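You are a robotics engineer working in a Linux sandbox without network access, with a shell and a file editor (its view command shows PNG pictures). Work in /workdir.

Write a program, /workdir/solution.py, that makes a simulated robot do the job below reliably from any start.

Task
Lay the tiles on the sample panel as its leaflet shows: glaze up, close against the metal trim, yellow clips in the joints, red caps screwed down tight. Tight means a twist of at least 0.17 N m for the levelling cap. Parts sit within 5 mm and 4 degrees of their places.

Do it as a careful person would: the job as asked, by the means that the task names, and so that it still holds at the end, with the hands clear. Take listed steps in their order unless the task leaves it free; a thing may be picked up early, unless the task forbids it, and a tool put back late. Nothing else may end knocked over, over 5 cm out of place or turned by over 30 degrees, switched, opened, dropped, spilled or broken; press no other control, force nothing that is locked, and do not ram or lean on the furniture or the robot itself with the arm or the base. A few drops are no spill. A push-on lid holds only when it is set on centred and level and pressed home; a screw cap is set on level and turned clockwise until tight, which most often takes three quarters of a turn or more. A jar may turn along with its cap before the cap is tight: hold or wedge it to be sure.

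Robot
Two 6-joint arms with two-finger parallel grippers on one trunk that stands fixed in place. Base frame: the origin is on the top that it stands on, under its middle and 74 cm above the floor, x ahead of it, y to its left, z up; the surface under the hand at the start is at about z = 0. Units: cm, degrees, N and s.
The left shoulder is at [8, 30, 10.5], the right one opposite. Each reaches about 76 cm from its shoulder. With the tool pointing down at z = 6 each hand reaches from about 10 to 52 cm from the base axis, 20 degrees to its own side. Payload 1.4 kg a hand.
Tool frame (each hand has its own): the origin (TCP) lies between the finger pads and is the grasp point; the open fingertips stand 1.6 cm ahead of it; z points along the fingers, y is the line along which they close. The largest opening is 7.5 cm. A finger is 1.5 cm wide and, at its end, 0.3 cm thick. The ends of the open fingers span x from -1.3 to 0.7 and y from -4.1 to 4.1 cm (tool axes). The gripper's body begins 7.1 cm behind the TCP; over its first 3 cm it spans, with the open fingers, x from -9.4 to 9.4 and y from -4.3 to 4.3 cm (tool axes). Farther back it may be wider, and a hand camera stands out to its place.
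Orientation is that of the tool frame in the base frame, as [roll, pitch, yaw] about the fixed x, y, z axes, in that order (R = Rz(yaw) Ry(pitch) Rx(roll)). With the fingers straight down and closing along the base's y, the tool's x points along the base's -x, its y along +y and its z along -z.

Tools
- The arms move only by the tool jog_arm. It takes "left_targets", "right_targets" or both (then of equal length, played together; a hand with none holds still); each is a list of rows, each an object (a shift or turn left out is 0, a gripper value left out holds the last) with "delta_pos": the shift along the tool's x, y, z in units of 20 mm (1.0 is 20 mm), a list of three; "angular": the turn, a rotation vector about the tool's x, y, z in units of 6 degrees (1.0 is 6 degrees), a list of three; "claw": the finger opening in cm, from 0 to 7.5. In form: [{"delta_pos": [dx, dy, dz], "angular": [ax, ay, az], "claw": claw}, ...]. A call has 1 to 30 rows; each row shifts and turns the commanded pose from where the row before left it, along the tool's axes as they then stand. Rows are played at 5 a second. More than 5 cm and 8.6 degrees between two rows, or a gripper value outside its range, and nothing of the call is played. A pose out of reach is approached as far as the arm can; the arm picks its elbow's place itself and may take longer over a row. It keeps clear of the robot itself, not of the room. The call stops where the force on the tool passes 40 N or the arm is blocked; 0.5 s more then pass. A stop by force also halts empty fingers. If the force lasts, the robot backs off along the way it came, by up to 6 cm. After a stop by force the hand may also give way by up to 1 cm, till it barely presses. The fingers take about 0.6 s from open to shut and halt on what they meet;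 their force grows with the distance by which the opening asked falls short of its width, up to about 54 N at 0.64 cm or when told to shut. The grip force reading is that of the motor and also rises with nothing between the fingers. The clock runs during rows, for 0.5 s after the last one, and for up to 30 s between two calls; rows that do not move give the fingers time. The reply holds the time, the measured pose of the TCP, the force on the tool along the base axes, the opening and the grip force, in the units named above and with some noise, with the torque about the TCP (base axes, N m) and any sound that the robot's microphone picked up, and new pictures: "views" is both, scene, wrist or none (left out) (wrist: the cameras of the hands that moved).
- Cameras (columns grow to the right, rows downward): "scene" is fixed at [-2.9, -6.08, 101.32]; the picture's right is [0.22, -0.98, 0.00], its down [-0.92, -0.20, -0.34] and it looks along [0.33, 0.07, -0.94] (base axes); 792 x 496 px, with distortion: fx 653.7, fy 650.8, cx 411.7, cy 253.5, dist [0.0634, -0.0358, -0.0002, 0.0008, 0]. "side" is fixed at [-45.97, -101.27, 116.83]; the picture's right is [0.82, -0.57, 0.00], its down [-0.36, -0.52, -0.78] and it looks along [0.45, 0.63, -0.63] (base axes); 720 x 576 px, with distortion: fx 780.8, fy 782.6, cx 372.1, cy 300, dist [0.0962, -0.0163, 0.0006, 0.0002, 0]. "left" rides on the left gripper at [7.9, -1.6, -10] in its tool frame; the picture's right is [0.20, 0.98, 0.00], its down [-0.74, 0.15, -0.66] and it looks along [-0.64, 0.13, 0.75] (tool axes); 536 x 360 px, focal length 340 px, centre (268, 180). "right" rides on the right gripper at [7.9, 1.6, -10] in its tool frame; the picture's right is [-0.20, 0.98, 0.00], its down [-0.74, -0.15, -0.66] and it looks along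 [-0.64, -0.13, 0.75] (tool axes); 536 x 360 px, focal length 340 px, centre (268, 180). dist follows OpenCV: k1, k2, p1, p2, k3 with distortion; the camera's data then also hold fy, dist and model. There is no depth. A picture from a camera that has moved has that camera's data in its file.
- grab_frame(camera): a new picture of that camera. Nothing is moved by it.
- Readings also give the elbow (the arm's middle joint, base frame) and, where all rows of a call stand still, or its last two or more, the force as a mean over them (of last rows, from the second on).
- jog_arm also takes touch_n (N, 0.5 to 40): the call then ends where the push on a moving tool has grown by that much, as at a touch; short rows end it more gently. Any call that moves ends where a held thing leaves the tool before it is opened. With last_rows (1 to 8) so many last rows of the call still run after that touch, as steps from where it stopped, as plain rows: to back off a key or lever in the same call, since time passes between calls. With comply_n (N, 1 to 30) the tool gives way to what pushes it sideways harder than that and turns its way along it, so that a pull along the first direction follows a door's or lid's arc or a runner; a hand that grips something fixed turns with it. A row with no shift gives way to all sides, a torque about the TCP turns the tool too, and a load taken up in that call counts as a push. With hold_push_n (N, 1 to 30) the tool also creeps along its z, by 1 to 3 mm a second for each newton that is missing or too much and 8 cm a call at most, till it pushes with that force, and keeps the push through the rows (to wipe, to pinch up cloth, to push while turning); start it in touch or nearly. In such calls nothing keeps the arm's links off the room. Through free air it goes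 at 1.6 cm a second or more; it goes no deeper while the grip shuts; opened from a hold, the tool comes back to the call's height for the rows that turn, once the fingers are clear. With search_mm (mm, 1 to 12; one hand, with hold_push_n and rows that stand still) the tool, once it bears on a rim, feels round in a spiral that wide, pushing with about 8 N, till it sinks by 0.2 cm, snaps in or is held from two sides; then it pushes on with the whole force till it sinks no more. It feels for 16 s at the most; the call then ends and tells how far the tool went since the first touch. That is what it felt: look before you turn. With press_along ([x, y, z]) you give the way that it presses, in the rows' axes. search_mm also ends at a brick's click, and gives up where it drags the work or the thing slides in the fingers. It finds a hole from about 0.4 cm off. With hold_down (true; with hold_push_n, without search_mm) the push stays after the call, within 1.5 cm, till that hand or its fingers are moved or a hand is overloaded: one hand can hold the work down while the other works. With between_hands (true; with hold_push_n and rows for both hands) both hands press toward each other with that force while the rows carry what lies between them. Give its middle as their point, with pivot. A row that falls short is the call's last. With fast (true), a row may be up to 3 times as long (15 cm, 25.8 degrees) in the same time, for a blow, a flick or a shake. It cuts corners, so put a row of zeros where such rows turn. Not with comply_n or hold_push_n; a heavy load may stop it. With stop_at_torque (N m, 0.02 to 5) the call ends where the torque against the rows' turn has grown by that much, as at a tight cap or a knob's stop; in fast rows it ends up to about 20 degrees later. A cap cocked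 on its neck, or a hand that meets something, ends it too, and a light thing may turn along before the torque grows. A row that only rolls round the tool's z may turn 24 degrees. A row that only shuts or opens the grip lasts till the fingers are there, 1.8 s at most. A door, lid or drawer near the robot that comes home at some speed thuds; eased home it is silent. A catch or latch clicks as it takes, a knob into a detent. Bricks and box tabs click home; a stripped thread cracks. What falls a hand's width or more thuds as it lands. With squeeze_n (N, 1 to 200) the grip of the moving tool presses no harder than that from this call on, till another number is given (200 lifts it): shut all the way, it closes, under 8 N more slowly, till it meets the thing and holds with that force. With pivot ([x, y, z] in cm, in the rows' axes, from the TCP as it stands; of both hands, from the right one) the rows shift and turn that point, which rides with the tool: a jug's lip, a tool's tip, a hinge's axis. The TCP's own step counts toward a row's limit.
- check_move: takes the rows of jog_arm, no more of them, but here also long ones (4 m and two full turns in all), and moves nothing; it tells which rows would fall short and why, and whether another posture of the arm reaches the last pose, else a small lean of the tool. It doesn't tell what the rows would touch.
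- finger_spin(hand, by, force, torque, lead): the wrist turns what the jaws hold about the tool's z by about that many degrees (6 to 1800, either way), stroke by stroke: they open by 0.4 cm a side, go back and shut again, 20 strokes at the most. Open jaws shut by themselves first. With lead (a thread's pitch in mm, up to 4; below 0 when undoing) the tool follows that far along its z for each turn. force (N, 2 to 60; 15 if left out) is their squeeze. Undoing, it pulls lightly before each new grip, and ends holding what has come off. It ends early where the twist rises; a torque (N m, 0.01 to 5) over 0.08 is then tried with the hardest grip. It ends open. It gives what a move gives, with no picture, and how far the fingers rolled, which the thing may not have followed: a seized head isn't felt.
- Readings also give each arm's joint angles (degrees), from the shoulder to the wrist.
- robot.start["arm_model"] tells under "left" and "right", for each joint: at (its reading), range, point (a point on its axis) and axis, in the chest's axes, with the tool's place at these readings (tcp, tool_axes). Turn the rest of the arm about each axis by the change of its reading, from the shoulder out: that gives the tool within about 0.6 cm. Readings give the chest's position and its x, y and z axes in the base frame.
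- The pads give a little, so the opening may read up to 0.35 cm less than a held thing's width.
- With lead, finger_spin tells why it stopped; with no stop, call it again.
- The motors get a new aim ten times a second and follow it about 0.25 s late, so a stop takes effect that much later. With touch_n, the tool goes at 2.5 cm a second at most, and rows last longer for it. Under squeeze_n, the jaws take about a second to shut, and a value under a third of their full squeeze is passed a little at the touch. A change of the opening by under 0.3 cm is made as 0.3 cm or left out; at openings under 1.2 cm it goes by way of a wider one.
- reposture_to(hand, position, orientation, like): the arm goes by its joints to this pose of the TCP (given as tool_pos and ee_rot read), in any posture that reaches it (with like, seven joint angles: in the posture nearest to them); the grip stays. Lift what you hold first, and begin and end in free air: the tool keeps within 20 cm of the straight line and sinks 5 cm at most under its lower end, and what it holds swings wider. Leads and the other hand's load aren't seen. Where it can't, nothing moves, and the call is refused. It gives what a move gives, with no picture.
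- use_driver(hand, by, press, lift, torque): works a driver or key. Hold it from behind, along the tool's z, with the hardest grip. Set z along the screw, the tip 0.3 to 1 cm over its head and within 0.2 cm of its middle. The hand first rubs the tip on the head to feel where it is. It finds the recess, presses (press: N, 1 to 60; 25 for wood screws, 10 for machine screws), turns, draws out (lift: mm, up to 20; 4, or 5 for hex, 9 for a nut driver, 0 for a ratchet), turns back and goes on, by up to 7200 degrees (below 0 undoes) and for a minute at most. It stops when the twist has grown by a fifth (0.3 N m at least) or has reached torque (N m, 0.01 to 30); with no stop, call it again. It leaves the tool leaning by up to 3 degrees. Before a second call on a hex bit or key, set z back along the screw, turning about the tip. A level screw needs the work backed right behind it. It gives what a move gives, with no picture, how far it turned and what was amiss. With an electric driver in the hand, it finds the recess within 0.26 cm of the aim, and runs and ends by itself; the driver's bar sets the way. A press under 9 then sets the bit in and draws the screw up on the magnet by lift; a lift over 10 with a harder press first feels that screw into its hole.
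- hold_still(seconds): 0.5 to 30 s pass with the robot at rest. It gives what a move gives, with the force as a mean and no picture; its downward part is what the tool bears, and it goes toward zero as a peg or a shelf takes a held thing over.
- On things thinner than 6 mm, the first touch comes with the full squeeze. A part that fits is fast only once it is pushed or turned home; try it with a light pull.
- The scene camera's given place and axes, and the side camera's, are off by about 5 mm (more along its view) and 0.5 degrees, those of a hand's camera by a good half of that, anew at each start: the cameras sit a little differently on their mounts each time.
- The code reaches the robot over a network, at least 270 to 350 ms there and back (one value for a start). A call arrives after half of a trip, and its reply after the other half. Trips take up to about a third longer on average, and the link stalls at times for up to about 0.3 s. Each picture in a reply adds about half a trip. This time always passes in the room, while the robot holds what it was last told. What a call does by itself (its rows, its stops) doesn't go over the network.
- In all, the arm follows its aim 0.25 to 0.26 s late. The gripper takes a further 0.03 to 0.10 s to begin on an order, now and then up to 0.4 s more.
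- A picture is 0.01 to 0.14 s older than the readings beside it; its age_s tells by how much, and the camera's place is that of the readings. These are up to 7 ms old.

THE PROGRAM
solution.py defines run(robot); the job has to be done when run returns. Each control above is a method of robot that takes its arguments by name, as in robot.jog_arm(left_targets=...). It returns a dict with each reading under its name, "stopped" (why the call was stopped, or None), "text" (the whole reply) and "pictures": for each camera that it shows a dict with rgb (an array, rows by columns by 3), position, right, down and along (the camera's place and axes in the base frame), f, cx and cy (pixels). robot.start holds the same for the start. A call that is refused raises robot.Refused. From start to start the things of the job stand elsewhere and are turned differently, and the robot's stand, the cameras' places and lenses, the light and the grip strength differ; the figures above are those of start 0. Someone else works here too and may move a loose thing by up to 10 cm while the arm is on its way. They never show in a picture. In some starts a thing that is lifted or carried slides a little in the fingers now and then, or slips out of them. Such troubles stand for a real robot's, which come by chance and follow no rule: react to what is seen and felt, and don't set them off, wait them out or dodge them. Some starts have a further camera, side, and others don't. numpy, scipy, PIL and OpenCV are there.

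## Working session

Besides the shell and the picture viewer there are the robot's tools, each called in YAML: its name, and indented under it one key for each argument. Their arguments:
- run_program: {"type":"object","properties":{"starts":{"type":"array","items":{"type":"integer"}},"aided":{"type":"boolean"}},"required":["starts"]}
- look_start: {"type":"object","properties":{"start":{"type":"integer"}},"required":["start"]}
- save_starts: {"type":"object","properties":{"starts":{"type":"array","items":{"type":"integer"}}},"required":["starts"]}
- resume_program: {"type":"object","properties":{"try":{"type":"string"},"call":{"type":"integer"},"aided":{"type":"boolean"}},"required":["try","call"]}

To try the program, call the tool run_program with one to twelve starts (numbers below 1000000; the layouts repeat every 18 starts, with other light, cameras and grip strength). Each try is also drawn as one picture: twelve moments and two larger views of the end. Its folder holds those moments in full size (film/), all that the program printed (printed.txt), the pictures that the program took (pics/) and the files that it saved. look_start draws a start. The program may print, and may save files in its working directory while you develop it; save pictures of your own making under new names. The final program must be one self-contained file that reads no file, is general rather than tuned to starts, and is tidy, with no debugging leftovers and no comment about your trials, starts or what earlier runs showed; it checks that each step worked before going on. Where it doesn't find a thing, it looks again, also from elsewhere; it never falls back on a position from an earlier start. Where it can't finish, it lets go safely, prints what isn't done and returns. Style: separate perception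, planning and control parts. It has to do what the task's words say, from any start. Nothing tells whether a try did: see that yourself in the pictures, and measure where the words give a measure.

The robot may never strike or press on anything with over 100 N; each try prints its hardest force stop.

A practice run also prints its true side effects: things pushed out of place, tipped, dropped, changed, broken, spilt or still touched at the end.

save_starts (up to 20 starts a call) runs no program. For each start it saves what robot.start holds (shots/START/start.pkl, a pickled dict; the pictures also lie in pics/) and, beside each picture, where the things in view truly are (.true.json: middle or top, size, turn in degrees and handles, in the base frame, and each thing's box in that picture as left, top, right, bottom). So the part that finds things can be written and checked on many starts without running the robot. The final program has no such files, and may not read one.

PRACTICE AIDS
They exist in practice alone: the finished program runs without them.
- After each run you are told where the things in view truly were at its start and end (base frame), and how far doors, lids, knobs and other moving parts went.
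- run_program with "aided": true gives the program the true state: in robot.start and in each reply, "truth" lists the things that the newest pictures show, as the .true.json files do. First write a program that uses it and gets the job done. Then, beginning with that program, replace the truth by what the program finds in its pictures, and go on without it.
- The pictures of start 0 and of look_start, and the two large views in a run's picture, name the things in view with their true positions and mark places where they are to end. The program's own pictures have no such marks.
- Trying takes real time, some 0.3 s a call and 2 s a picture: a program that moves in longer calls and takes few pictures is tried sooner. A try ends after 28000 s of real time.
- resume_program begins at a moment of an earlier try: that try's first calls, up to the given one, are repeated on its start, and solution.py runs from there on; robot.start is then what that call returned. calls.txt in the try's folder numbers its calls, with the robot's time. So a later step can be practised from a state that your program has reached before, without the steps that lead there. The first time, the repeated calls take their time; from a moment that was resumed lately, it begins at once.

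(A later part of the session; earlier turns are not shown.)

```bash
cd /workdir && cat src/40_state.py
```

```text
# ======================================================================================
# Perception: what is known of the arms and the bench
# ======================================================================================

class Setback(Exception):
    """A step did not work; it may be tried again after a new look."""


class Calibration:
    """A Kalman filter over the panel's place and over what each arm's readings miss: for each
    joint an offset and a give under the hand's weight, a shift of the arm's base, a misfit of the
    hand on the wrist, and a small drift of the tool that fades as it travels. Its frame is the
    scene camera's base frame."""

    OFFSETS, GIVES, BASE, WRIST, DRIFT = slice(0, 6), slice(6, 12), slice(12, 15), slice(15, 21), slice(21, 27)
    ARM = {"left": np.arange(27), "right": np.arange(27, 54)}
    PANEL = np.arange(54, 57)
    GIVE = np.array([0, 0.01, 0.02, 0.075, 0.08, 0.05]) * DEG
    DRIFT_SPREAD = np.r_[[0.1] * 3, [0.25 * DEG] * 3]
    HAND_MASS_AT, USUAL_LEVERS = (-3, 0, -10), np.array([0, 35, 24, 0, 0, 0])

    def __init__(self, start):
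        self.chains = {hand: Chain(start, hand) for hand in HANDS}
        arm = np.r_[np.zeros(6), self.GIVE, np.zeros(15)]
        doubt = np.r_[np.array([0.7, 0.6, 0.6, 2.5, 2, 2]) * DEG, 0.3 * self.GIVE + 0.01 * DEG, 1.3, 1.3, 0.3,
                      [0.15] * 3, [0.3 * DEG] * 3, self.DRIFT_SPREAD]
        self.state = np.r_[arm, arm, np.zeros(3)]
        self.covariance = np.diag(np.r_[doubt, doubt, np.zeros(3)] ** 2)
        self.last_seen_from = {hand: np.eye(4) for hand in HANDS}

    def panel(self, state=None):
        x, y, yaw = (self.state if state is None else state)[self.PANEL]
        return flat_pose((x, y, 0), yaw)

    def place_panel(self, pose):
        self.state[self.PANEL] = pose[0, 3], pose[1, 3], yaw_of(pose)
        self.covariance[self.PANEL] = self.covariance[:, self.PANEL] = 0
        self.doubt_panel(0.4, 1.2 * DEG)

    def doubt_panel(self, shift, turn):
        """Allows for the panel having slid, and having turned about its middle."""
        swing = turn * np.r_[np.cross(EZ, -self.panel()[:3, :3] @ PANEL_MIDDLE)[:2], 1]
        self.covariance[np.ix_(self.PANEL, self.PANEL)] += np.diag([shift ** 2, shift ** 2, 0]) + np.outer(swing, swing)

    def bends(self, hand, angles, state=None):
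        """By how much the joints truly stand off these readings."""
        arm = (self.state if state is None else state)[self.ARM[hand]]
        pose, points, axes = self.chains[hand].forward(angles)
        levers = self.chains[hand].jacobian(make_pose(apply(pose, self.HAND_MASS_AT)), points, axes)[2]
        return arm[self.OFFSETS] - arm[self.GIVES] * (levers + self.USUAL_LEVERS)

    def tool(self, hand, angles, reading=None, state=None):
        """The tool's true pose at these joint readings; its own reading is finer than theirs."""
        arm, chain = (self.state if state is None else state)[self.ARM[hand]], self.chains[hand]
        pose = chain.forward(angles + self.bends(hand, angles, state))[0]
        if reading is not None:
            pose = pose @ inv(chain.forward(angles)[0]) @ reading
        return shifted(nudged(pose @ nudged(np.eye(4), arm[self.WRIST]), arm[self.DRIFT]), arm[self.BASE])

    def angles_for(self, hand, tool, seed=None):
        """The joint readings at which the tool is truly at this pose, limits aside, or None."""
        arm = self.state[self.ARM[hand]]
        flange = nudged(shifted(tool, -arm[self.BASE]), -arm[self.DRIFT]) @ inv(nudged(np.eye(4), arm[self.WRIST]))
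        true = self.chains[hand].inverse(flange, seed)
        return None if true is None else true - self.bends(hand, true - self.bends(hand, true))

    def arrive(self, hand, reading):
        """Lets the drift fade for the way that the tool has come since its last look."""
        way = step_between(self.last_seen_from[hand], reading)
        kept = 0.95 * np.exp(-norm(way[:3]) / 20 - norm(way[3:]) / (70 * DEG))
        drift = self.ARM[hand][self.DRIFT]
        self.state[drift] *= kept
        self.covariance[drift] *= kept
        self.covariance[:, drift] *= kept
        self.covariance[drift, drift] += (1 - kept ** 2) * self.DRIFT_SPREAD ** 2
        self.last_seen_from[hand] = reading

    def slopes(self, hand, angles):
        """How the panel's pose, as seen from the hand, changes with each part of the state."""
        tool, panel = self.tool(hand, angles), self.panel()
        slopes = np.zeros((6, len(self.state)))
        for i in np.r_[self.ARM[hand], self.PANEL]:
            state = self.state.copy()
            state[i] += 1e-5
            slopes[:, i] = step_between(panel, tool @ inv(self.tool(hand, angles, None, state)) @ self.panel(state)) / 1e-5
        return slopes

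    def expected_spread(self, slopes):
        return slopes @ self.covariance @ slopes.T

    def surprise(self, slopes, seen):
        step = step_between(self.panel(), seen)
        return step @ np.linalg.solve(self.expected_spread(slopes), step)

    def absorb(self, hand, angles, slopes, fit):
        """Takes in a fit of the panel that was made with the expected spread as its prior."""
        expected, tool = self.expected_spread(slopes), self.tool(hand, angles)
        gain = self.covariance @ slopes.T @ inv(expected)
        for _ in range(3):
            self.state += gain @ step_between(tool @ inv(self.tool(hand, angles)) @ self.panel(), fit.pose)
        self.covariance -= gain @ (expected - fit.covariance) @ gain.T
        self.covariance = (self.covariance + self.covariance.T) / 2


class Part:
    """A tile, clip or cap. It is sure once a hand's camera has measured its pose."""

    def __init__(self, kind, pose, sure=False):
        self.kind, self.pose, self.sure = kind, pose, sure
        self.slot, self.held = None, False

    @property
    def middle(self):
        return apply(self.pose, self.kind.middle)

    @property
    def loose(self):
        return self.slot is None and not self.held


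class Bench:
    """Where the board, the panel and the parts are."""

    def __init__(self, calibration):
        self.calibration, self.board, self.parts = calibration, np.eye(4), []

    @property
    def panel(self):
        return self.calibration.panel()

    def loose(self, kind):
        return [part for part in self.parts if part.kind is kind and part.loose]

    def carry_along(self, former_panel):
        """Moves what lies on the panel with it, after the panel's pose has changed."""
        for part in self.parts:
            if part.slot is not None:
                part.pose = self.panel @ inv(former_panel) @ part.pose

    def in_work_area(self, places):
        local = (np.asarray(places)[..., :2] - self.board[:2, 3]) @ self.board[:2, :2]
        return ((local > BOARD[0][:2] - (26, 6)) & (local < BOARD[1][:2] + (5, 6))).all(-1)

    def on_panel(self, point, margin=0.0):
        local = apply(inv(self.panel), point)[:2]
        return bool((local > PANEL_LOW[:2] - margin).all() and (local < PANEL_HIGH[:2] + margin).all())

    def on_rack(self, part):
        """Whether a tile lies squarely on a rack."""
        local = inv(self.board) @ part.pose
        return (part.kind.shape == "tile" and abs(local[0, 1]) < 0.12 and np.abs(local[1, 3] - np.array(RACKS)).min() < 1.5
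                and np.abs(local[0, 3] - np.array(RACK_PLACES)).min() < 1.5)

    def offset(self, slot, part):
        """How far a part is off a slot, in the panel's frame: its shift and its turn."""
        local = inv(self.panel) @ part.pose
        return local[:3, 3] - slot.pose[:3, 3], (yaw_of(local) + np.pi / 2) % np.pi - np.pi / 2

    def faces(self, but=None):
        """The boxes on whose top a part may lie."""
        boxes = [(self.board, *size) for size in (BOARD, *RAILS)]
        boxes += [(self.panel, *size) for size in (*TRIMS, (PANEL_LOW, np.r_[PANEL_HIGH[:2], RIB_TOP]))]
        return boxes + [(part.pose, *standing(TILE)) for part in self.parts
                        if part.kind.shape == "tile" and part is not but and part.sure and not part.held]

    def heights(self, places, but=None):
        """The height of the topmost face at each place."""
        places = np.asarray(places, np.float32)[..., :2]
        heights = np.zeros(places.shape[:-1], np.float32)
        for pose, low, high in self.faces(but):
            local = (places - pose[:2, 3]) @ pose[:2, :2]
            inside = ((local > low[:2]) & (local < high[:2])).all(-1)
            heights = np.maximum(heights, inside * (pose[2, 3] + high[2] + local @ pose[2, :2]))
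        return heights

    def levels_near(self, pose, kind, but=None):
        """The heights of the faces that a part at about this pose may stand on."""
        levels = np.unique(self.heights(apply(pose, footprint(kind)), but).round(2))
        return [*levels, *[SLAB_TOP] * (kind is CLIP and self.on_panel(pose[:3, 3]))]

    def resting_steps(self, tile, steps):
        """Completes level steps from a tile's flat pose with the rise and tilt at which it would rest."""
        pose, points = flat_pose(tile.pose[:3, 3], yaw_of(tile.pose)), footprint(tile.kind)
        arms = (points @ pose[:3, :3].T)[None]
        turns = steps[:, 5, None, None]
        heights = self.heights(pose[:3, 3] + steps[:, None, :3] + np.cos(turns) * arms + np.sin(turns) * np.cross(EZ, arms), tile)
        slopes = np.array(list(itertools.product((0, -5, 5, -10, 10, -16, 16, -24, 24, -32, 32),
                                                 (0, -3, 3, -6, 6, -9, 9, -12, 12, -16, 16, -20, 20)))) * DEG
        middles = np.array([(heights - (points[:, :2] @ np.sin(slope)).astype(np.float32)).max(1) for slope in slopes])
        best = (middles + 0.3 * norm(slopes, axis=1)[:, None]).argmin(0)
        tilts = np.c_[slopes[best, 1], -slopes[best, 0], 0 * best] @ pose[:3, :3].T
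        rises = middles[best, np.arange(len(steps))] - pose[2, 3]
        return pose, steps + np.c_[np.outer(rises, EZ), tilts]

    def blockers(self, but=None, panel=None):
        """The boxes that may hide something from a camera, if need be with the panel at another pose."""
        move = np.eye(4) if panel is None else panel @ inv(self.panel)
        boxes = [(move @ self.panel, *size) for size in (*TRIMS, (PANEL_LOW + 0.15, PANEL_HIGH - 0.15))]
        for part in self.parts:
            if part is not but and (part.sure or part.kind.shape == "tile"):
                pose = part.pose if part.held else move @ part.pose
                boxes += [(pose, low - 0.04, high + 0.04) for low, high in part.kind.boxes]
        return boxes

    def note(self, kind, pose, sure):
        """Enters a loose part, in place of one of its kind that was thought to be about there."""
        middle = apply(pose, kind.middle)
        near = [part for part in self.loose(kind) if norm((part.middle - middle)[:2]) < 2.2]
        if not near:
            self.parts.append(Part(kind, pose, sure))
            return self.parts[-1]
        part = min(near, key=lambda part: norm(part.middle - middle))
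        turned = kind.shape == "tile" and abs(part.pose[:3, 0] @ pose[:3, 1]) > 0.12
        if sure or turned or not part.sure or norm((part.middle - middle)[:2]) > 1.5:
            part.pose, part.sure = pose, sure
        return part


class Eyes:
    """Takes pictures and keeps the calibration and the bench up to date with them."""

    HELD_SPREAD = {"tile": spread((0.5, 0.1, 0.12), np.array([2, 3, 1.2]) * DEG),
                   "clip": spread((0.3, 0.15, 0.15), np.array([1, 1.5, 1.5]) * DEG),
                   "cap": spread((0.4, 0.12, 0.2), np.array([2.5, 5, 1]) * DEG)}

    def __init__(self, link, bench):
        self.link, self.bench, self.calibration = link, bench, bench.calibration
        pictures = link.robot.start["pictures"]
        self.given_mounts = {hand: inv(link.tools[hand]) @ View(pictures[hand]).pose for hand in HANDS}
        self.mounts, self.finger_views = dict(self.given_mounts), {hand: [] for hand in HANDS}

    def learn_mount(self, arm, picture):
        view = View(picture, arm.opening)
        view.pose = self.given_mounts[arm.hand]
        self.finger_views[arm.hand].append(view)
        mount = camera_mount(self.finger_views[arm.hand])
        if mount is not None:
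            self.mounts[arm.hand] = mount

    def look(self, arm, learn_mount=False):
        """A hand's view, posed on the bench. Measures the part in the hand and the panel on the way."""
        picture = self.link.picture(arm.hand)
        if learn_mount:
            self.learn_mount(arm, picture)
        view = View(picture, arm.opening)
        view.pose = self.mounts[arm.hand]
        view.mask_gripper(np.eye(4))
        if arm.load is not None:
            self.measure_load(arm, view)
        self.calibration.arrive(arm.hand, arm.reading)
        view.pose = arm.tool @ self.mounts[arm.hand]
        view.shows_panel = self.measure_panel(arm, view)
        if arm.load is not None:
            arm.load.pose = view.pose @ inv(self.mounts[arm.hand]) @ arm.in_hand
        return view

    def measure_load(self, arm, view):
        kind = arm.load.kind
        edges, doubt = part_edges(kind), self.HELD_SPREAD[kind.shape]
        fit = fit_part(view, kind, arm.in_hand, doubt, reach=8)
        if fit.share < 0.85 or kind.shape == "tile":
            steps = step_grid((2.4, 0.2), None, (0.8, 0.2), None, (16 * DEG, 2 * DEG), None)
            start = search_edges(view, edges, arm.in_hand, steps)
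            other = fit_part(view, kind, start, doubt, reach=6)
            fit = other if other.merit > fit.merit + 12 else fit
        if fit.share < 0.5 or fit.agreed < 15:
            raise Setback(f"the {kind.name} is not seen in the hand")
        arm.in_hand = fit.pose
        view.load_fit = fit  #dev

    def measure_panel(self, arm, view):
        """Fits the panel if enough of it shows, and corrects the calibration and the view's pose."""
        calibration, former = self.calibration, self.bench.panel
        if arm.load is not None:
            arm.load.pose = arm.tool @ arm.in_hand
        points = apply(former, np.vstack([edge[0] for edge in panel_edges(view, former)]))
        shown = (view.shows(points) & ~hidden(view.pose[:3, 3], points, self.bench.blockers())).sum()
        if shown < 30:
            return False
        slopes = calibration.slopes(arm.hand, arm.angles)
        expected = calibration.expected_spread(slopes)
        wide = expected + spread(1.0, 1.5 * DEG)

        def fit_from(start, doubt):
            return fit_edges([view], panel_edges, former, doubt, self.bench.blockers(panel=start), start)

        def merit(fit):
            return fit.merit - 2 * min(calibration.surprise(slopes, fit.pose), 35)

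        fits = [fit_from(former, expected)]
        if fits[0].share < 0.9 and shown >= 70:
            steps = step_grid((1.2, 0.3), (1.6, 0.08), None, None, None, None)
            fits.append(fit_from(search_edges(view, panel_edges, former, steps, self.bench.blockers(), span=2), wide))
        if max(fit.share for fit in fits) < 0.8 and shown >= 70:
            parts = [apply(part.pose, piece) for part in self.bench.parts if not part.loose for piece in part.kind.pieces]
            start = search_panel(view, former, view.cover(parts, 4))
            fits += [] if start is None else [fit_from(start, wide)]
        best, slides, along_ribs = max(fits, key=merit), np.arange(-3.5, 3.5, 0.04), former[:3, 0]
        offsets = slides + (best.pose - former)[:3, 3] @ along_ribs
        scores = slide_scores(view, best.pose, slides, self.bench.blockers(panel=best.pose))
        slide = slides[np.argmax(scores - np.minimum(offsets ** 2 / (along_ribs @ expected[:3, :3] @ along_ribs), 16))]
        if abs(slide) > 0.25:
            best = fit_from(best.pose @ make_pose(slide * EX), wide)
        view.panel_fit = best  #dev
        if best.share < 0.62 + 0.25 * np.exp(-best.agreed / 60) or best.agreed < (25 if best is fits[0] else 60):
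            return False
        if calibration.surprise(slopes, best.pose) > 30:
            calibration.doubt_panel(1.0, 3 * DEG)
        calibration.absorb(arm.hand, arm.angles, slopes, fit_from(best.pose, calibration.expected_spread(slopes)))
        self.bench.carry_along(former)
        view.pose = arm.tool @ self.mounts[arm.hand]
        return True

    def shown_share(self, view, part, pose=None):
        """How much of a part's outline lies in the free part of the view."""
        pose = part.pose if pose is None else pose
        points = apply(pose, np.vstack([edge[0] for edge in part_edges(part.kind)(view, pose)]))
        return (view.shows(points) & ~hidden(view.pose[:3, 3], points, self.bench.blockers(part))).mean()

    def settled(self, view, part, fit):
        """The fit with the part flat on the face under it, if that suits the picture as well."""
        level = min(self.bench.levels_near(fit.pose, part.kind, part), key=lambda level: abs(level - fit.pose[2, 3]))
        if tilt_of(fit.pose) > (3 if part.kind.shape == "tile" else 9) * DEG or abs(level - fit.pose[2, 3]) > 0.7:
            return fit
        flat = flat_pose(view.on_level(view.project(fit.pose[:3, 3]), level), yaw_of(fit.pose))
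        doubt = spread((0.5, 0.5, 0.03 if view.shows_panel else 0.1), np.array([0.3, 0.3, 5]) * DEG)
        other = fit_part(view, part.kind, flat, doubt, self.bench.blockers(part), reach=4)
        return other if other.agreed >= 0.85 * fit.agreed else fit

    def measure(self, view, part):
        """Measures a loose part that is about where it is thought to be."""
        blockers, within = self.bench.blockers(part), 0.75 if part.sure else 2.0
        turn = None if part.kind is CAP else (6 * DEG, 1.5 * DEG) if part.sure else (10 * DEG, 2 * DEG)
        start, steps = part.pose, step_grid(*[(within, 0.15 if part.sure else 0.2)] * 2, None, None, None, turn)
        if part.kind.shape == "tile" and not part.sure:
            start, steps = self.bench.resting_steps(part, steps)
        start = search_edges(view, part_edges(part.kind, blockers), start, steps, blockers)
        fit = fit_part(view, part.kind, start, spread((0.5, 0.5, 0.3), np.array([3, 3, 5]) * DEG), blockers)
        fit = self.settled(view, part, fit)
        view.part_fit = fit  #dev
        if fit.share < 0.6 or fit.agreed < 25:
            return False
        part.pose, part.sure = fit.pose, True
        return True

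    def locate(self, view, part, within):
        """Measures a part that stands level on the panel, up to so far along the panel's axes from
        where it is thought to be. Gives the deviations that remain along these axes."""
        blockers, axes = self.bench.blockers(part), np.kron(np.eye(2), self.bench.panel[:3, :3])
        turn = None if part.kind is CAP else (6 * DEG, 1.5 * DEG)
        steps = step_grid(*[(distance, 0.12) for distance in within], None, None, turn) @ axes.T
        doubt = axes @ spread(0.02 + 0.7 * np.array(within), np.array([0.1, 0.1, 5]) * DEG) @ axes.T
        starts = part.pose, search_edges(view, part_edges(part.kind, blockers), part.pose, steps, blockers)
        fit = max((fit_part(view, part.kind, start, doubt, blockers, reach=5) for start in starts), key=lambda fit: fit.merit)
        view.part_fit = fit  #dev
        if fit.share < 0.55 or fit.agreed < 12:
            return np.full(3, np.inf)
        part.pose = flat_pose(np.r_[fit.pose[:2, 3], (fit if within[2] else part).pose[2, 3]], yaw_of(fit.pose))
        return np.sqrt(np.diag(axes.T @ fit.covariance @ axes)[:3])

    def unexplained(self, view, kind, margin):
        """The kind's colour in the view, without the parts that are laid or held."""
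        mask = colour_mask(view, kind)
        for part in self.bench.parts:
            if part.kind is kind and not part.loose:
                mask &= ~silhouette(view, kind, part.pose, margin)
        return mask

    def grounded(self, view, place):
        """Follows the ray through a place to 1.3 cm over the face under it. Gives that face's point."""
        pixel = view.project(place)
        for level in (TILE_TOP, RIB_TOP, RACK_TOP, BOARD_TOP, 0.0):
            place = view.on_level(pixel, level + 1.3)
            if self.bench.heights(place) > level - 0.3:
                break
        return place - 1.3 * EZ

    def detect(self, view):
        """Measures each loose clip and cap that a hand's view shows whole."""
        for kind in (CLIP, CAP):
            for patch, place, area in blobs(view, self.unexplained(view, kind, 6), 2.0):
                if not (1.5 < area < 40 and norm(place - view.pose[:3, 3]) < 27 and self.bench.in_work_area(place)):
                    continue
                place = self.grounded(view, place)
                near = min(self.bench.loose(kind), key=lambda part: norm(part.middle - place), default=None)
                near = near if near is not None and norm((near.middle - place)[:2]) < 3 else Part(kind, np.eye(4))
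                fit, quality = fit_blob(view, kind, patch, place[2], self.bench.blockers(near))
                if quality > 0.78 and self.shown_share(view, near, fit.pose) > 0.8:
                    self.bench.note(kind, self.settled(view, near, fit).pose, True)

    def scene(self, picture, arms):
        view = View(picture)
        for arm in arms:
            view.free[view.cover(arm.hulls())] = 0
        return view

    def find_panel(self, view, anew):
        """Takes the panel's pose from the scene picture, anew or if it is clearly no longer where it was."""
        pose, quality = find_panel(view)
        former = self.bench.panel
        if anew and quality < 0.2:
            raise Setback("the panel is not seen")
        if anew or quality > 0.3 and norm(apply(pose, PANEL_MIDDLE) - apply(former, PANEL_MIDDLE)) > 2.5:
            self.calibration.place_panel(pose)
            self.bench.carry_along(former)

    def find_loose_parts(self, view):
        """Makes the list of loose parts agree with the scene picture."""
        bench, found = self.bench, []
        for kind in KINDS:
            missing = kind.count - sum(part.kind is kind and not part.loose for part in bench.parts)
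            poses = self.loose_tiles(view, kind) if kind.shape == "tile" else self.loose_patches(view, kind)
            seen = [bench.note(kind, pose, False) for pose in itertools.islice(poses, missing + (kind.shape != "tile"))]
            found += seen + [part for part in bench.loose(kind) if part not in seen][:max(0, missing - len(set(seen)))]
        bench.parts = [part for part in bench.parts if part in found or not part.loose]

    def loose_tiles(self, view, kind):
        def allowed(places):
            inside = self.bench.in_work_area(places)
            for part in self.bench.parts:
                if part.kind is kind and part.slot is not None:
                    inside &= (np.abs((places - part.pose[:2, 3]) @ part.pose[:2, :2]) > (2.2, 5)).any(2)
            return inside

        for pose in find_tiles(view, kind, allowed):
            known = min(self.bench.loose(kind), key=lambda part: norm(part.middle - pose[:3, 3]), default=None)
            known = known if known is not None and norm((known.middle - pose[:3, 3])[:2]) < 2.2 else None
            level = np.percentile(self.bench.heights(apply(pose, footprint(kind)), known), 90)
            yield shifted(pose, view.on_level(view.project(pose[:3, 3] + TILE[2] * EZ), level + TILE[2]) - TILE[2] * EZ - pose[:3, 3])

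    def loose_patches(self, view, kind):
        places = [self.grounded(view, place) for _, place, area in blobs(view, self.unexplained(view, kind, 4), 1.5)
                  if 2.2 < area < 30 and self.bench.in_work_area(place)]
        return map(make_pose, sorted(places, key=lambda place: norm(place - apply(self.bench.board, PANEL_MIDDLE - 12 * EX))))
```

```bash
cd /workdir && cat src/50_planning.py
```

```text
# ======================================================================================
# Planning
# ======================================================================================

def tool_pose(tip, heading, lean=0.0):
    """The tool with its fingertips at a point, its camera looking along the heading, and its
    fingers leaning that way from straight down."""
    turn = rotation(heading * EZ) @ rotation(-lean * EY) @ np.diag([-1.0, 1, -1])
    return make_pose(tip - FINGERTIP * turn[:, 2], turn)


def screwing(place, level, heading, lean):
    """The tool at the neck of a cap whose underside is at this level."""
    return tool_pose(np.r_[place[:2], level + NECK_START + 0.1 + BLADE * np.sin(lean)], heading, lean)


def backed(tool, distance):
    return shifted(tool, -distance * tool[:3, 2])


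def wire(corners, spacing):
    """Points along the edges of a box, or of a piece given as two sections of four corners."""
    pairs = [(i, i + 4) for i in range(4)] + [(i + k, (i + 1) % 4 + k) for i in range(4) for k in (0, 4)]
    return np.vstack([corners] + [along(corners[i], corners[j], int(norm(corners[i] - corners[j]) / spacing))[0]
                                  for i, j in pairs])


def box_wire(low, high, spacing):
    return wire(box(low, high)[[0, 1, 3, 2, 4, 5, 7, 6]], spacing)


@functools.lru_cache(maxsize=None)
def gripper_points(opening):
    fingers = [wire(piece, 0.5 if piece[:, 2].max() > -2 else 1.0) for piece in finger_pieces(opening)]
    points = np.vstack(fingers + [box_wire(*PALM, 1.5), box_wire(*CAMERA_BODY, 1.8)])
    return np.unique(points.round(2), axis=0)


def part_points(kind):
    return kind.corners if kind is CAP else np.vstack([box_wire(*size, 0.6) for size in kind.boxes])


class Obstacles:
    """Upright prisms, each a rectangle grown by a radius. Fingertips may come close to the
    top of those that parts lie on."""

    TALL, NEAR = 99.0, 0.3

    def __init__(self, bench, but=()):
        self.rows = []
        self.add_box(bench.board, (-200, -200, 0), (200, 200, 0), self.NEAR)
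        for size in (BOARD, *RAILS):
            self.add_box(bench.board, *size, self.NEAR)
        self.add_box(bench.panel, PANEL_LOW, np.r_[PANEL_HIGH[:2], RIB_TOP], self.NEAR)
        for trim in TRIMS:
            self.add_box(bench.panel, *trim, self.NEAR)
        for start, top in ((3.3, 1.5), (4.4, 4), (6.2, 8), (8.8, 13), (11.8, 26)):
            self.add_box(bench.board, (start, -60, 0), (40, 30, top))
        self.add_post((0, 0), 5.0, 3.0)
        self.add_post((0, 0), 3.8, self.TALL)
        for chain in bench.calibration.chains.values():
            self.add_box(make_pose(chain.base * (1, 1, 0)), (-6, -11, 0), (4.5, 11, 2.2))
        for part in bench.parts:
            if part.held or part in but:
                continue
            if part.kind.shape != "tile" and not part.sure:
                self.add_post(part.middle, 2.8, part.pose[2, 3] + 4.6)
            elif part.kind is CAP and tilt_of(part.pose) < 35 * DEG:
                for radius, height in ((SKIRT_RADIUS, 1.0), (NECK_RADIUS + 0.1, CAP_HEIGHT)):
                    self.add_post(apply(part.pose, 0.8 * height * EZ), radius, apply(part.pose, ring(radius, height))[:, 2].max())
            else:
                for size in part.kind.boxes:
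                    self.add_box(part.pose, *size, self.NEAR * (part.kind.shape == "tile"))
        self.rows = np.array(self.rows, np.float32)

    def add_post(self, centre, radius, top):
        self.rows.append((centre[0], centre[1], 1, 0, 0, 0, radius, top, 0))

    def add_box(self, pose, low, high, allowance=0.0):
        corners = apply(pose, box(low, high))
        centre, size, angle = cv2.minAreaRect(corners[:, :2].astype(np.float32))
        self.rows.append((*centre, np.cos(angle * DEG), np.sin(angle * DEG), size[0] / 2, size[1] / 2, 0,
                          corners[:, 2].max(), allowance))

    def gaps(self, points):
        """How far each point is beside each prism, and how far above it."""
        x, y, cosine, sine, half_x, half_y, radius, top, _ = self.rows.T
        points = points.astype(np.float32)
        dx, dy = points[:, :1] - x, points[:, 1:2] - y
        beside = np.hypot(np.maximum(np.abs(dx * cosine + dy * sine) - half_x, 0),
                          np.maximum(np.abs(dy * cosine - dx * sine) - half_y, 0)) - radius
        return beside, points[:, 2:] - top

    def clearance(self, points):
        beside, above = self.gaps(points)
        return np.maximum(np.where(beside > 0, beside, -9), above + self.rows[:, 8]).min()

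    def lift(self, points, side, height):
        """How much higher the points must be to pass with these margins over all that is not tall."""
        beside, above = self.gaps(points)
        return max(0.0, ((height - above) * (beside < side) * (self.rows[:, 7] < self.TALL)).max())


class Grip:
    """A way to hold a part: the tool's pose in the part's frame, and the part's width between the pads.
    A steep grip takes a part that lies on its side."""

    def __init__(self, height, heading, lean, width, cost=0.0, offset=0.0):
        self.steep = abs(lean) > 45
        self.pose = tool_pose((0, offset, height + BLADE * abs(np.sin(lean * DEG)) * (not self.steep)), heading * DEG, lean * DEG)
        self.pose = backed(self.pose, -0.2 * self.steep * (1 + width))
        self.width, self.cost = width, cost + (lean / 14) ** 2
        self.opening = min(width + (2.8 if width < 2 else 2.2), WIDEST)


STEM_SIDES, STEEP = ((90, STEM[0], 0), (0, STEM[1], 5)), (60, 75, 88, -60, -75, -88)
GRIPS = {"tile": [Grip(0.15, 90, lean, TILE[0]) for lean in (0, 8, 16, 24, 32, -12)],
         "clip": [Grip(2.0, heading, lean, width, cost) for lean in (0, 10, 20, 30, -12, -24) for heading, width, cost in STEM_SIDES],
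         "cap": [Grip(1.6, 0, lean, 2 * NECK_RADIUS) for lean in (0, 12, 24, -15)]}
SPARE_GRIPS = {"tile": [Grip(0.3, 90, lean, TILE[0], 9 + abs(offset), offset) for lean in (0, 20) for offset in (0, 2, -2, 3.5, -3.5)],
               "clip": [Grip(2.1, heading, lean, width, cost) for lean in STEEP for heading, width, cost in STEM_SIDES],
               "cap": [Grip(2.2, 0, lean, 2 * NECK_RADIUS) for lean in STEEP]}
SYMMETRIES = {shape: [flat_pose((0, 0, 0), yaw * DEG) for yaw in range(0, 360, step)]
              for shape, step in (("tile", 180), ("clip", 180), ("cap", 20))}
SKEWS = {"tile": [[(0, 0, 0)]],
         "clip": [[(0, 0, 0)], list(itertools.product((0, -15, 15), (0,), (0, -18, 18))),
                  list(itertools.product((0, -25, 25), (0,), (0, -30, 30)))],
         "cap": [[(0, 0, 0)], [(-15, 0, 0), (15, 0, 0)]]}


class Planner:
    """Chooses hands, grips, viewpoints and paths."""

    CLEAR, HOVER, UNREACHABLE = 0.3, 3.5, 30.0
    PARKED = np.array([62, -28, 108, 62, 90, 0]) * DEG

    def __init__(self, bench):
        self.bench, self.calibration, self.chains = bench, bench.calibration, bench.calibration.chains

    def parked(self, hand):
        return self.PARKED * (SIDE[hand] * np.sign(self.chains[hand].axes[0, 2]), 1, 1, 1, 1, 1)

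    def posture(self, hand, tool, seed=None):
        """The joint readings for a true pose of the tool, or None if it is beyond the joints' limits."""
        chain = self.chains[hand]
        if seed is None and (norm(tool[:2, 3] - chain.base[:2]) > 68 or abs(chain.seed(tool)[5]) > 135 * DEG):
            return None
        angles = self.calibration.angles_for(hand, tool, seed)
        return angles if angles is not None and chain.slack(angles) >= 0 else None

    def room(self, hand, angles, points):
        """How far points of the tool stay from the arm's own column and upper arm."""
        tool, joints, _ = self.chains[hand].forward(angles)
        points, gaps = apply(tool, points), []
        for first, second in ((joints[0] * (1, 1, 0), joints[1]), (joints[1], joints[2])):
            share = np.clip((points - first) @ (second - first) / norm(second - first) ** 2, 0, 1)
            gaps.append(norm(points - first - np.outer(share, second - first), axis=1).min())
        return min(gaps) - 5.3

    def strain(self, hand, angles):
        """A cost that grows near the joints' limits and with the wrist turned far."""
        return max(0.0, 1 - self.chains[hand].slack(angles) / (12 * DEG)) ** 2 * 2 + 0.15 * angles[5] ** 2

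    def reach_cost(self, hand, tools, opening, obstacles, clear=CLEAR):
        """What it costs to pass through these tool poses; None if one is out of reach or not clear."""
        angles, cost = None, 0.0
        for tool in tools:
            angles = self.posture(hand, tool, angles)
            if angles is None or self.room(hand, angles, gripper_points(round(opening, 1))) < 0:
                return None
            cost = max(cost, self.strain(hand, angles))
        clearance = min(obstacles.clearance(apply(tool, gripper_points(round(opening, 1)))) for tool in tools)
        return cost + 3 * max(0.0, 0.45 - clearance) if clearance >= clear else None

    def take(self, hand, part, grip, obstacles):
        """The cost of taking a part with this grip, and the tool's pose in the part's frame. A light
        part may be taken askew, since the pads turn it square as they shut."""
        options = []
        for skews in SKEWS[part.kind.shape]:
            for symmetry, skew in itertools.product(SYMMETRIES[part.kind.shape], skews):
                relative = symmetry @ grip.pose @ turn_about(0.7 * EZ, rotation(np.array(skew) * DEG))
                tool = part.pose @ relative
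                if tool[2, 2] < -0.7:
                    cost = self.reach_cost(hand, (tool, backed(tool, self.HOVER)), grip.opening, obstacles)
                    if cost is not None:
                        options.append((cost + (norm(skew) / 14) ** 2, relative))
            if options or grip.width == STEM[1]:
                break
        return min(options, key=lambda option: option[0], default=None)

    def nearly_laid(self, slot, part):
        """Whether a loose part lies so that it need only be pushed home or screwed down."""
        low, high, turn, tilt = {"tile": ((-3.5, -2.5, -0.2), (0.4, 0.4, 0.2), 8, 2),
                                 "clip": ((-5, -0.2, -0.1), (0.3, 0.2, 0.1), 5, 3),
                                 "cap": ((-0.7, -0.7, -0.4), (0.7, 0.7, 1.3), 180, 12)}[slot.kind.shape]
        shift, yaw = self.bench.offset(slot, part)
        return (shift > low).all() and (shift < high).all() and abs(yaw) < turn * DEG and tilt_of(part.pose) < tilt * DEG

    def lay(self, hand, slot, grip_pose, width, obstacles, clear=CLEAR):
        """The cost of laying a part that is held so, and the pose in which it is set down."""
        shape, options = slot.kind.shape, []
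        for short in {"tile": (1.2, 1.6, 2.0), "clip": (2.6,), "cap": (0.0,)}[shape]:
            for symmetry in SYMMETRIES[shape]:
                pose = self.bench.panel @ shifted(slot.pose, (-short, -0.8 * (shape == "tile"), 0)) @ symmetry
                tool = pose @ grip_pose
                tools = [tool, shifted(tool, (3.7 if shape == "cap" else 2.0) * EZ)]
                cost = self.reach_cost(hand, tools, width + 0.7, obstacles, clear)
                if cost is not None:
                    options.append((cost + short, pose))
            if options:
                break
        return min(options, key=lambda option: option[0], default=None)

    def takes(self, part, grips):
        obstacles = Obstacles(self.bench, [part])
        options = {(hand, grip): self.take(hand, part, grip, obstacles) for hand in HANDS for grip in grips}
        return {key: option for key, option in options.items() if option is not None}

    def lays(self, slot, but):
        obstacles = Obstacles(self.bench, but + slot.beneath())
        options = {(hand, grip): self.lay(hand, slot, grip.pose, grip.width, obstacles)
                   for hand in HANDS for grip in GRIPS[slot.kind.shape]}
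        return {key: option for key, option in options.items() if option is not None}

    def route(self, takes, lays):
        """The cheapest (cost, hand, grip, tool's pose at the part) that serves both to take and to lay."""
        options = [(cost + lays[hand, grip][0] + grip.cost, hand, grip, relative)
                   for (hand, grip), (cost, relative) in takes.items() if (hand, grip) in lays]
        return min(options, key=lambda option: option[0], default=(self.UNREACHABLE, None, None, None))

    def choose(self, slots):
        """The part for the first of these slots, so that the others can be served too, and its route.
        A part that lies on the panel or on another tile goes first."""
        parts = self.bench.loose(slots[0].kind)
        takes = [self.takes(part, GRIPS[part.kind.shape]) for part in parts]
        routes = [[self.route(take, lays) for take in takes] for lays in (self.lays(slot, parts) for slot in slots[:len(parts)])]
        urgent = [self.bench.on_panel(part.middle, 2) or part.pose[2, 3] > RACK_TOP + 0.4 and part.kind.shape == "tile" for part in parts]
        order = min(itertools.permutations(range(len(parts)), len(routes)),
                    key=lambda order: (not urgent[order[0]], sum(row[i][0] for row, i in zip(routes, order)) + 0.05 * routes[0][order[0]][0]))
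        return (parts[order[0]], *routes[0][order[0]][1:])

    def spots(self, part, helper):
        """Free, level places for a part, the handiest for that hand first."""
        bench, base = self.bench, self.chains[helper].base
        others = [apply(other.pose, footprint(other.kind)) for other in bench.parts if other is not part and not other.held]
        others = np.vstack(others + [apply(bench.panel, box_wire(PANEL_LOW, PANEL_HIGH, 1))])[:, :2]
        under = footprint(part.kind) + 0.8 * np.sign(footprint(part.kind))
        spots = [bench.board @ make_pose((x, y, RACK_TOP)) for x in RACK_PLACES for y in RACKS if part.kind.shape == "tile"]
        for x, y in itertools.product(np.arange(-36.8, -22, 1.5), np.arange(-50, 20, 2.5)):
            pose = bench.board @ make_pose((x, y, 0))
            heights = bench.heights(apply(pose, under), part)
            if np.ptp(heights) < 0.05 and heights[0] < BOARD_TOP + 0.05:
                spots.append(shifted(pose, heights[0] * EZ))
        gaps = [norm(apply(pose, footprint(part.kind))[:, None, :2] - others, axis=2).min() for pose in spots]
        costs = [abs(norm((pose[:3, 3] - base)[:2]) - 30) + 3 * max(0.0, 4.5 - gap) + 0.15 * norm(pose[:3, 3] - part.middle)
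                 for pose, gap in zip(spots, gaps)]
        return [spots[i] for i in np.argsort(costs) if gaps[i] > 2.2]

    def aside(self, hand, part, grip_pose, opening, helper):
        """A pose to put a part down in, from which the helper can take it again; None if there is none.
        A part in a steep grip may be let go at a slant from which it falls on its feet."""
        obstacles, kind = Obstacles(self.bench, [part]), part.kind
        lean = -np.arcsin(np.clip(grip_pose[2, 0], -1, 1))
        slants = [0.0] if abs(lean) < 40 * DEG else np.sign(lean) * np.array([15, 25, 38]) * DEG
        yaws = np.arange(0, 360, 180 if kind.shape == "tile" else 30) * DEG
        for spot in self.spots(part, helper)[:40]:
            options = []
            for yaw, slant in itertools.product(yaws, slants):
                upright = spot @ flat_pose((0, 0, 0), yaw)
                pose = resting_pose(kind, upright[:3, :3] @ rotation(slant * grip_pose[:3, 1]), spot[:3, 3], spot[2, 3])
                tool = pose @ grip_pose
                cost = self.reach_cost(hand, (tool, shifted(tool, 2 * EZ)), opening, obstacles)
                again = cost is not None and self.take(helper, Part(kind, upright), GRIPS[kind.shape][0], obstacles)
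                if again:
                    options.append((cost + again[0] + 3 * abs(slant), pose))
            if options:
                return min(options, key=lambda option: option[0])[1]
        return None

    def helper(self, slot):
        """The hand that lays a part in the slot most easily."""
        lays = self.lays(slot, self.bench.loose(slot.kind))
        if not lays:
            raise Setback(f"no hand reaches the place of the {slot}")
        return min(lays, key=lambda key: lays[key][0] + key[1].cost)[0]

    def detour(self, part, helper):
        """The hand, grip and tool's pose with which a part can be moved to a better place, or None."""
        takes = self.takes(part, GRIPS[part.kind.shape] + SPARE_GRIPS[part.kind.shape])
        for hand, grip in sorted(takes, key=lambda key: takes[key][0] + 0.2 * key[1].cost)[:6]:
            if self.aside(hand, part, grip.pose, grip.width + 1.2, helper) is not None:
                return hand, grip, takes[hand, grip][1]
        return None

    def strokes(self, slot, opening):
        """The hand and the lean with which a cap is best screwed down, and the headings of a stroke."""
        obstacles, options = Obstacles(self.bench, [slot.part] + slot.beneath()), []
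        for hand, lean in itertools.product(HANDS, np.array([0, 10, 20, 30]) * DEG):
            run = []
            for heading in np.arange(200, -201, -10) * DEG:
                tools = [screwing(slot.part.pose[:3, 3], level, heading, lean) for level in (THREAD_START + 0.3, TILE_TOP)]
                run = run + [heading] if self.reach_cost(hand, tools, opening, obstacles) is not None else []
                if len(run) > 5:
                    options.append((2 * lean - min(len(run), 19) * 10 * DEG + 0.01 * abs(np.mean(run[-19:])), hand, lean, run[-19:]))
        if not options:
            raise Setback(f"the {slot} cannot be reached for turning")
        return min(options, key=lambda option: option[0])[1:]

    def viewpoints(self, hand, target, heading=None, lean=15 * DEG, distance=7.5, opening=WIDEST):
        """Tool poses from which the hand's camera sees a point, with their costs, the best first."""
        obstacles, options = Obstacles(self.bench), []
        for own_heading, own_lean in itertools.product(np.arange(-180, 180, 15) * DEG, np.array([-15, 0, 15, 30]) * DEG):
            tool = tool_pose(np.zeros(3), own_heading, own_lean)
            tool[:3, 3] = target - tool[:3, :3] @ (-1.5, 0, distance)
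            angles = self.posture(hand, tool)
            body = gripper_points(opening)
            if angles is not None and min(obstacles.clearance(apply(tool, body)), self.room(hand, angles, body)) > 1.0:
                aside = 0 if heading is None else 2 * (1 - np.cos(own_heading - heading))
                options.append((self.strain(hand, angles) + 2 * aside + 3 * (own_lean - lean) ** 2, tool))
        return sorted(options, key=lambda option: option[0])

    def pusher(self, hand, part, contact, direction, travel, near):
        """The pose, near a given one, in which the shut fingers touch a part to push it.
        For a clip the fingertips lead, so that they meet its stem low down and do not tip it."""
        obstacles, options = Obstacles(self.bench, [part]), []
        slant, height, thickness = (20 * DEG, 0.85, 0.3) if part.kind is CLIP else (0.0, 0.2, 0.38)
        for turn, lean in itertools.product((90, -90), (0, 8, 16, 24, 32, -12)):
            heading = np.arctan2(direction[1], direction[0]) + turn * DEG
            tip = contact + (height + BLADE * abs(np.sin(lean * DEG))) * EZ - thickness * direction
            tool = turn_about(tip, rotation(slant * np.cross(direction, EZ))) @ tool_pose(tip, heading, lean * DEG)
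            tools = [shifted(tool, shift) for shift in (2.5 * EZ - 0.6 * direction, -0.6 * direction, (travel - 0.4) * direction)]
            cost = self.reach_cost(hand, tools, 0.0, obstacles)
            if cost is not None:
                options.append((cost + (lean / 20) ** 2 + norm(step_between(near, tool)[3:]), tool))
        return min(options, key=lambda option: option[0])[1] if options else None

    def path(self, hand, start, goal, opening, load=None):
        """Three runs of postures: up from the start, across above all things, and down to the goal.
        load holds the points of a carried part in the tool's frame."""
        chain, obstacles = self.chains[hand], Obstacles(self.bench)
        body = gripper_points(round(opening, 1))
        body = body if load is None else np.vstack([body, load])
        way = step_between(chain.forward(start)[0], chain.forward(goal)[0])
        count = 2 + int(max(norm(way[:3]) / 1.2, np.abs(goal - start).max() / (4 * DEG)))
        line = start + np.linspace(0, 1, count)[:, None] * (goal - start)

        def raised(angles, height, outward=0.0):
            pose = chain.forward(angles)[0]
            shift = height * EZ + outward * unit((pose[:3, 3] - chain.base) * (1, 1, 0))
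            return chain.nearest(shifted(pose, shift), angles) if norm(shift) > 0.01 else angles

        def widened(detours, needs):
            slope = 0.5 * np.maximum(np.abs(np.subtract.outer(np.arange(count), np.arange(count))) - 1, 0)
            return (np.where(needs > 0, detours + needs, detours) - slope).max(1)

        across, heights, outwards = line, np.zeros(count), np.zeros(count)
        for _ in range(4):
            lifts = np.array([obstacles.lift(apply(self.calibration.tool(hand, angles), body), 1.2, 1.5) for angles in across])
            pinches = np.array([-self.room(hand, angles, body) for angles in across])
            if max(lifts.max(), pinches.max()) < 0.25:
                break
            heights, outwards = widened(heights, lifts), widened(outwards, pinches)
            outwards[[0, -1]] = 0
            across = [raised(*detour) for detour in zip(line, heights, outwards)]
        if min(obstacles.clearance(apply(self.calibration.tool(hand, angles), body)) for angles in across) < 0:
            raise Setback("no clear path is found")
        up, down = ([raised(end, height) for height in np.linspace(0, top, 2 + int(top))]
                    for end, top in ((start, heights[0]), (goal, heights[-1])))
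        return up if heights[0] > 0.05 else [], across, down[::-1] if heights[-1] > 0.05 else []
```

```bash
cd /workdir && cat src/60_control.py
```

```text
# ======================================================================================
# Control
# ======================================================================================

class Link:
    """The robot and its newest readings."""

    def __init__(self, robot):
        self.robot, self.readings, self.tools = robot, {}, {}
        self.take_in(robot.start)

    def take_in(self, reply):
        self.readings.update(reply)
        for hand in HANDS:
            if f"{hand}_ee_rot" in reply:
                roll, pitch, yaw = np.array(reply[f"{hand}_ee_rot"]) * DEG
                turn = rotation(yaw * EZ) @ rotation(pitch * EY) @ rotation(roll * EX)
                self.tools[hand] = make_pose(reply[f"{hand}_tool_pos"], turn)

    def call(self, control, **arguments):
        try:
            reply = getattr(self.robot, control)(**arguments)
        except self.robot.Refused as refusal:
            raise Setback(f"{control} is refused: {refusal}") from refusal
        self.take_in(reply)
        return reply

    def picture(self, camera):
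        return self.call("grab_frame", camera=camera)["pictures"][camera]


def paced(poses, speed):
    """One pose a row along a run of poses, easing in and out. speed is in cm a row."""
    steps = np.array([step_between(first, second) for first, second in zip(poses, poses[1:])])
    efforts = np.maximum(norm(steps[:, :3], axis=1) / speed, norm(steps[:, 3:], axis=1) / (7.5 * DEG))
    marks = np.r_[0, np.cumsum(efforts + 1e-9)]
    if marks[-1] < 0.5:
        return [poses[-1]]
    strides = np.r_[0.5, np.ones(int(np.ceil(max(0, marks[-1] - 0.9)))), 0.4]
    places = np.interp(np.cumsum(strides) / strides.sum() * marks[-1], marks, np.arange(len(poses)))
    return [between(poses[int(p)], poses[int(p) + 1], p % 1) for p in places[:-1]] + [poses[-1]]


class Arm:
    """One arm. Its methods take true poses of the tool; the command is kept in the readings' terms."""

    def __init__(self, link, hand, planner):
        self.link, self.hand, self.planner = link, hand, planner
        self.calibration, self.chain = planner.calibration, planner.chains[hand]
        self.command, self.trim = self.reading, np.zeros(6)
        self.load, self.in_hand, self.taken_at = None, np.eye(4), None

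    @property
    def reading(self):
        return self.link.tools[self.hand]

    @property
    def angles(self):
        return np.array(self.link.readings[f"{self.hand}_joint angles"])[self.chain.used] * DEG

    @property
    def opening(self):
        return float(self.link.readings[f"{self.hand}_grip_width"])

    @property
    def twist(self):
        """The torque on the tool about the vertical, against a clockwise turn."""
        return float(self.link.readings[f"{self.hand}_torque"][2])

    @property
    def tool(self):
        return self.calibration.tool(self.hand, self.angles, self.reading)

    @property
    def parked(self):
        return np.abs(self.angles - self.planner.parked(self.hand)).max() < 5 * DEG

    def hulls(self):
        """Rough convex pieces of the whole arm."""
        points, ball = self.chain.forward(self.angles)[1], box((-3.5,) * 3, (3.5,) * 3)
        links = [np.vstack([first + ball, second + ball]) for first, second in zip(points, points[1:])]
        return links + [apply(self.reading, gripper_points(WIDEST))]

    def play(self, commands, claw=None, claw_row=0, **options):
        """Sends the commands, one a row. Gives why the robot stopped, or None."""
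        rows = []
        for before, after in zip([self.command] + commands, commands):
            step = step_between(np.eye(4), inv(before) @ after)
            rows.append({"delta_pos": (step[:3] / 2).tolist(), "angular": (step[3:] / (6 * DEG)).tolist()})
        if claw is not None:
            rows[min(claw_row, len(rows) - 1)]["claw"] = float(np.clip(claw, 0, WIDEST))
        for first in range(0, len(rows), 30):
            reply = self.link.call("jog_arm", **{f"{self.hand}_targets": rows[first:first + 30]}, **options)
            self.command = commands[first:first + 30][-1]
            if reply["stopped"]:
                self.command = self.reading
                if self.load is not None and "left the tool" in reply["stopped"]:
                    self.let_go(sure=False)
                return reply["stopped"]
        return None

    def let_go(self, sure):
        """Notes that the load is no longer in the hand."""
        part, self.load = self.load, None
        part.pose, part.held, part.sure = self.tool @ self.in_hand, False, sure

    def run(self, commands, claw=None, **options):
        stop = self.play(commands, claw, **options)
        if stop:
            raise Setback(f"the {self.hand} arm stopped: {stop}")

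    def commands_for(self, tools):
        angles = self.angles
        for tool in tools:
            angles = self.calibration.angles_for(self.hand, tool, angles)
            if angles is None or self.chain.slack(angles) < -2.5 * DEG:
                raise Setback(f"a pose is out of the {self.hand} arm's reach")
            yield nudged(self.chain.forward(angles)[0], self.trim)

    def glide(self, *tools, speed=1.0, claw=None, wait=0):
        """Moves in straight lines through the poses, and stays for so many rows."""
        commands = [self.command]
        for command in self.commands_for(tools):
            commands += paced([commands[-1], command], speed)
        self.run(commands[1:] + commands[-1:] * wait, claw)

    def sweep(self, tools, claw=None, **options):
        """Moves through closely spaced poses without a halt. Gives why the robot stopped, or None."""
        return self.play(paced([self.command, *self.commands_for(tools)], 1.0), claw, **options)

    def rise(self, height, aside=np.zeros(3)):
        """Moves aside and then up, leaning the tool if the wrist cannot keep its turn."""
        start = shifted(self.reading, aside)
        top = self.chain.forward(self.chain.nearest(shifted(start, height * EZ), self.angles))[0]
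        self.run(paced([self.command, nudged(start, self.trim)], 0.6) + paced([nudged(start, self.trim), nudged(top, self.trim)], 1.0))

    def settle(self, tool, tolerance=0.08, tries=3):
        """Trims the command until the tool stands at a pose in free air."""
        for _ in range(tries):
            error = step_between(self.tool, tool)
            if norm(error[:2]) < tolerance and abs(error[2]) < 1.5 * tolerance and norm(error[3:]) < 0.8 * DEG:
                return
            self.correct(0.8)
            self.glide(tool)

    def correct(self, gain=1.0):
        """Notes how far the tool trails its command in free air, for the moves that follow."""
        lag = step_between(self.reading, self.command)
        if norm(lag[:3]) > 1.5 or norm(lag[3:]) > 4 * DEG:
            raise Setback(f"the {self.hand} hand is held up")
        self.trim = self.trim + gain * (lag - self.trim)

    def advance(self, tool, direction, least, most):
        """Pushes on to a pose. The arm gives like a spring, so the command leads the tool by at least
        and at most so much. Gives how far the tool stays short."""
        ahead = least
        while True:
            self.glide(shifted(tool, ahead * direction), speed=0.35)
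            short = (tool - self.tool)[:3, 3] @ direction
            if short < 0.07 or ahead + short > most - 0.1:
                return short
            ahead = min(most - short, ahead + short + 0.05)

    def relax(self):
        """Takes the command back to where the tool is, so that it presses on nothing."""
        self.run(paced([self.command, self.reading], 1.0))
        self.trim = np.zeros(6)

    def grip(self, opening, **options):
        self.run([self.command], opening, **options)

    def travel(self, goal, claw=None):
        """Goes over all things to a posture."""
        start = self.chain.inverse(self.command, self.angles)
        load = None if self.load is None else apply(self.in_hand, part_points(self.load.kind))
        runs = self.planner.path(self.hand, self.angles if start is None else start, goal, max(self.opening, claw or 0), load)
        commands, starts = [self.command], []
        for postures in runs:
            starts.append(len(commands))
            if len(postures):
                poses = [commands[-1]] + [self.chain.forward(angles)[0] for angles in postures[1:]]
                commands += paced(poses, 3.0 if len(postures) > 8 else 1.6)
        self.trim = np.zeros(6)
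        self.run(commands[1:] + commands[-1:], claw, claw_row=starts[1] if starts[1] > 1 else 0)
        self.correct(0.5)

    def go_to(self, tool, claw=None):
        angles = self.planner.posture(self.hand, tool)
        if angles is None:
            raise Setback(f"a pose is out of the {self.hand} arm's reach")
        self.travel(angles, claw)

    def park(self):
        if not self.parked:
            self.travel(self.planner.parked(self.hand))


class Screwing:
    """Turns a cap clockwise about its stem, in strokes between the first and the last of some headings."""

    STEP = 3 * DEG

    def __init__(self, arm, place, level, lean, headings):
        self.arm, self.place, self.start_level, self.lean = arm, place, level, lean
        self.first, self.last = headings[0], headings[-1]
        self.heading, self.turned = self.first, 0.0

    @property
    def level(self):
        return max(TILE_TOP, self.start_level - THREAD_PITCH * self.turned / (2 * np.pi))

    def tool(self):
        return screwing(self.place, self.level - 0.05, self.heading, self.lean)

    def turn_to(self, heading, holding):
        """The tool's poses on the way to a heading; the cap follows if it is held."""
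        for step in np.linspace(self.heading, heading, 2 + int(abs(heading - self.heading) / (10 * DEG)))[1:]:
            self.heading, self.turned = step, self.turned + holding * (self.heading - step)
            yield self.tool()

    def take_hold(self, opening):
        stop = self.arm.sweep(self.turn_to(self.first, False), opening)
        if stop:
            raise Setback(f"the {self.arm.hand} arm stopped: {stop}")
        self.arm.correct(0.6)
        self.arm.settle(self.tool(), 0.12, tries=2)
        self.arm.grip(0.0)
        if abs(self.arm.opening - 2 * NECK_RADIUS) > 0.45:
            raise Setback("the fingers miss the cap")

    def stroke(self):
        """Turns to the end of the stroke. Tells whether the cap resisted on the way."""
        stop = self.arm.sweep(self.turn_to(self.last, True), stop_at_torque=0.14)
        if stop:
            short = (yaw_of(self.arm.tool @ inv(self.tool())) + np.pi / 2) % (2 * np.pi) - np.pi / 2
            self.heading, self.turned = self.heading + short, self.turned - short
        return bool(stop)

    def strain(self, twist):
        """Turns on in small steps until the twist is reached, the stroke ends or the cap proves to run
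        freely. Gives the highest twist."""
        twists = [0.0]
        while self.heading > self.last and twists[-1] < twist and (len(twists) < 7 or max(twists[-6:]) > 0.12):
            self.arm.glide(*self.turn_to(self.heading - self.STEP, True), wait=3)
            twists.append(self.arm.twist)
        if max(twists) > 0.12:
            self.arm.glide(*self.turn_to(self.heading + yaw_of(self.arm.reading @ inv(self.arm.command)) + self.STEP, False))
        return max(twists)

    def ease_off(self, opening):
        self.arm.grip(opening)
```

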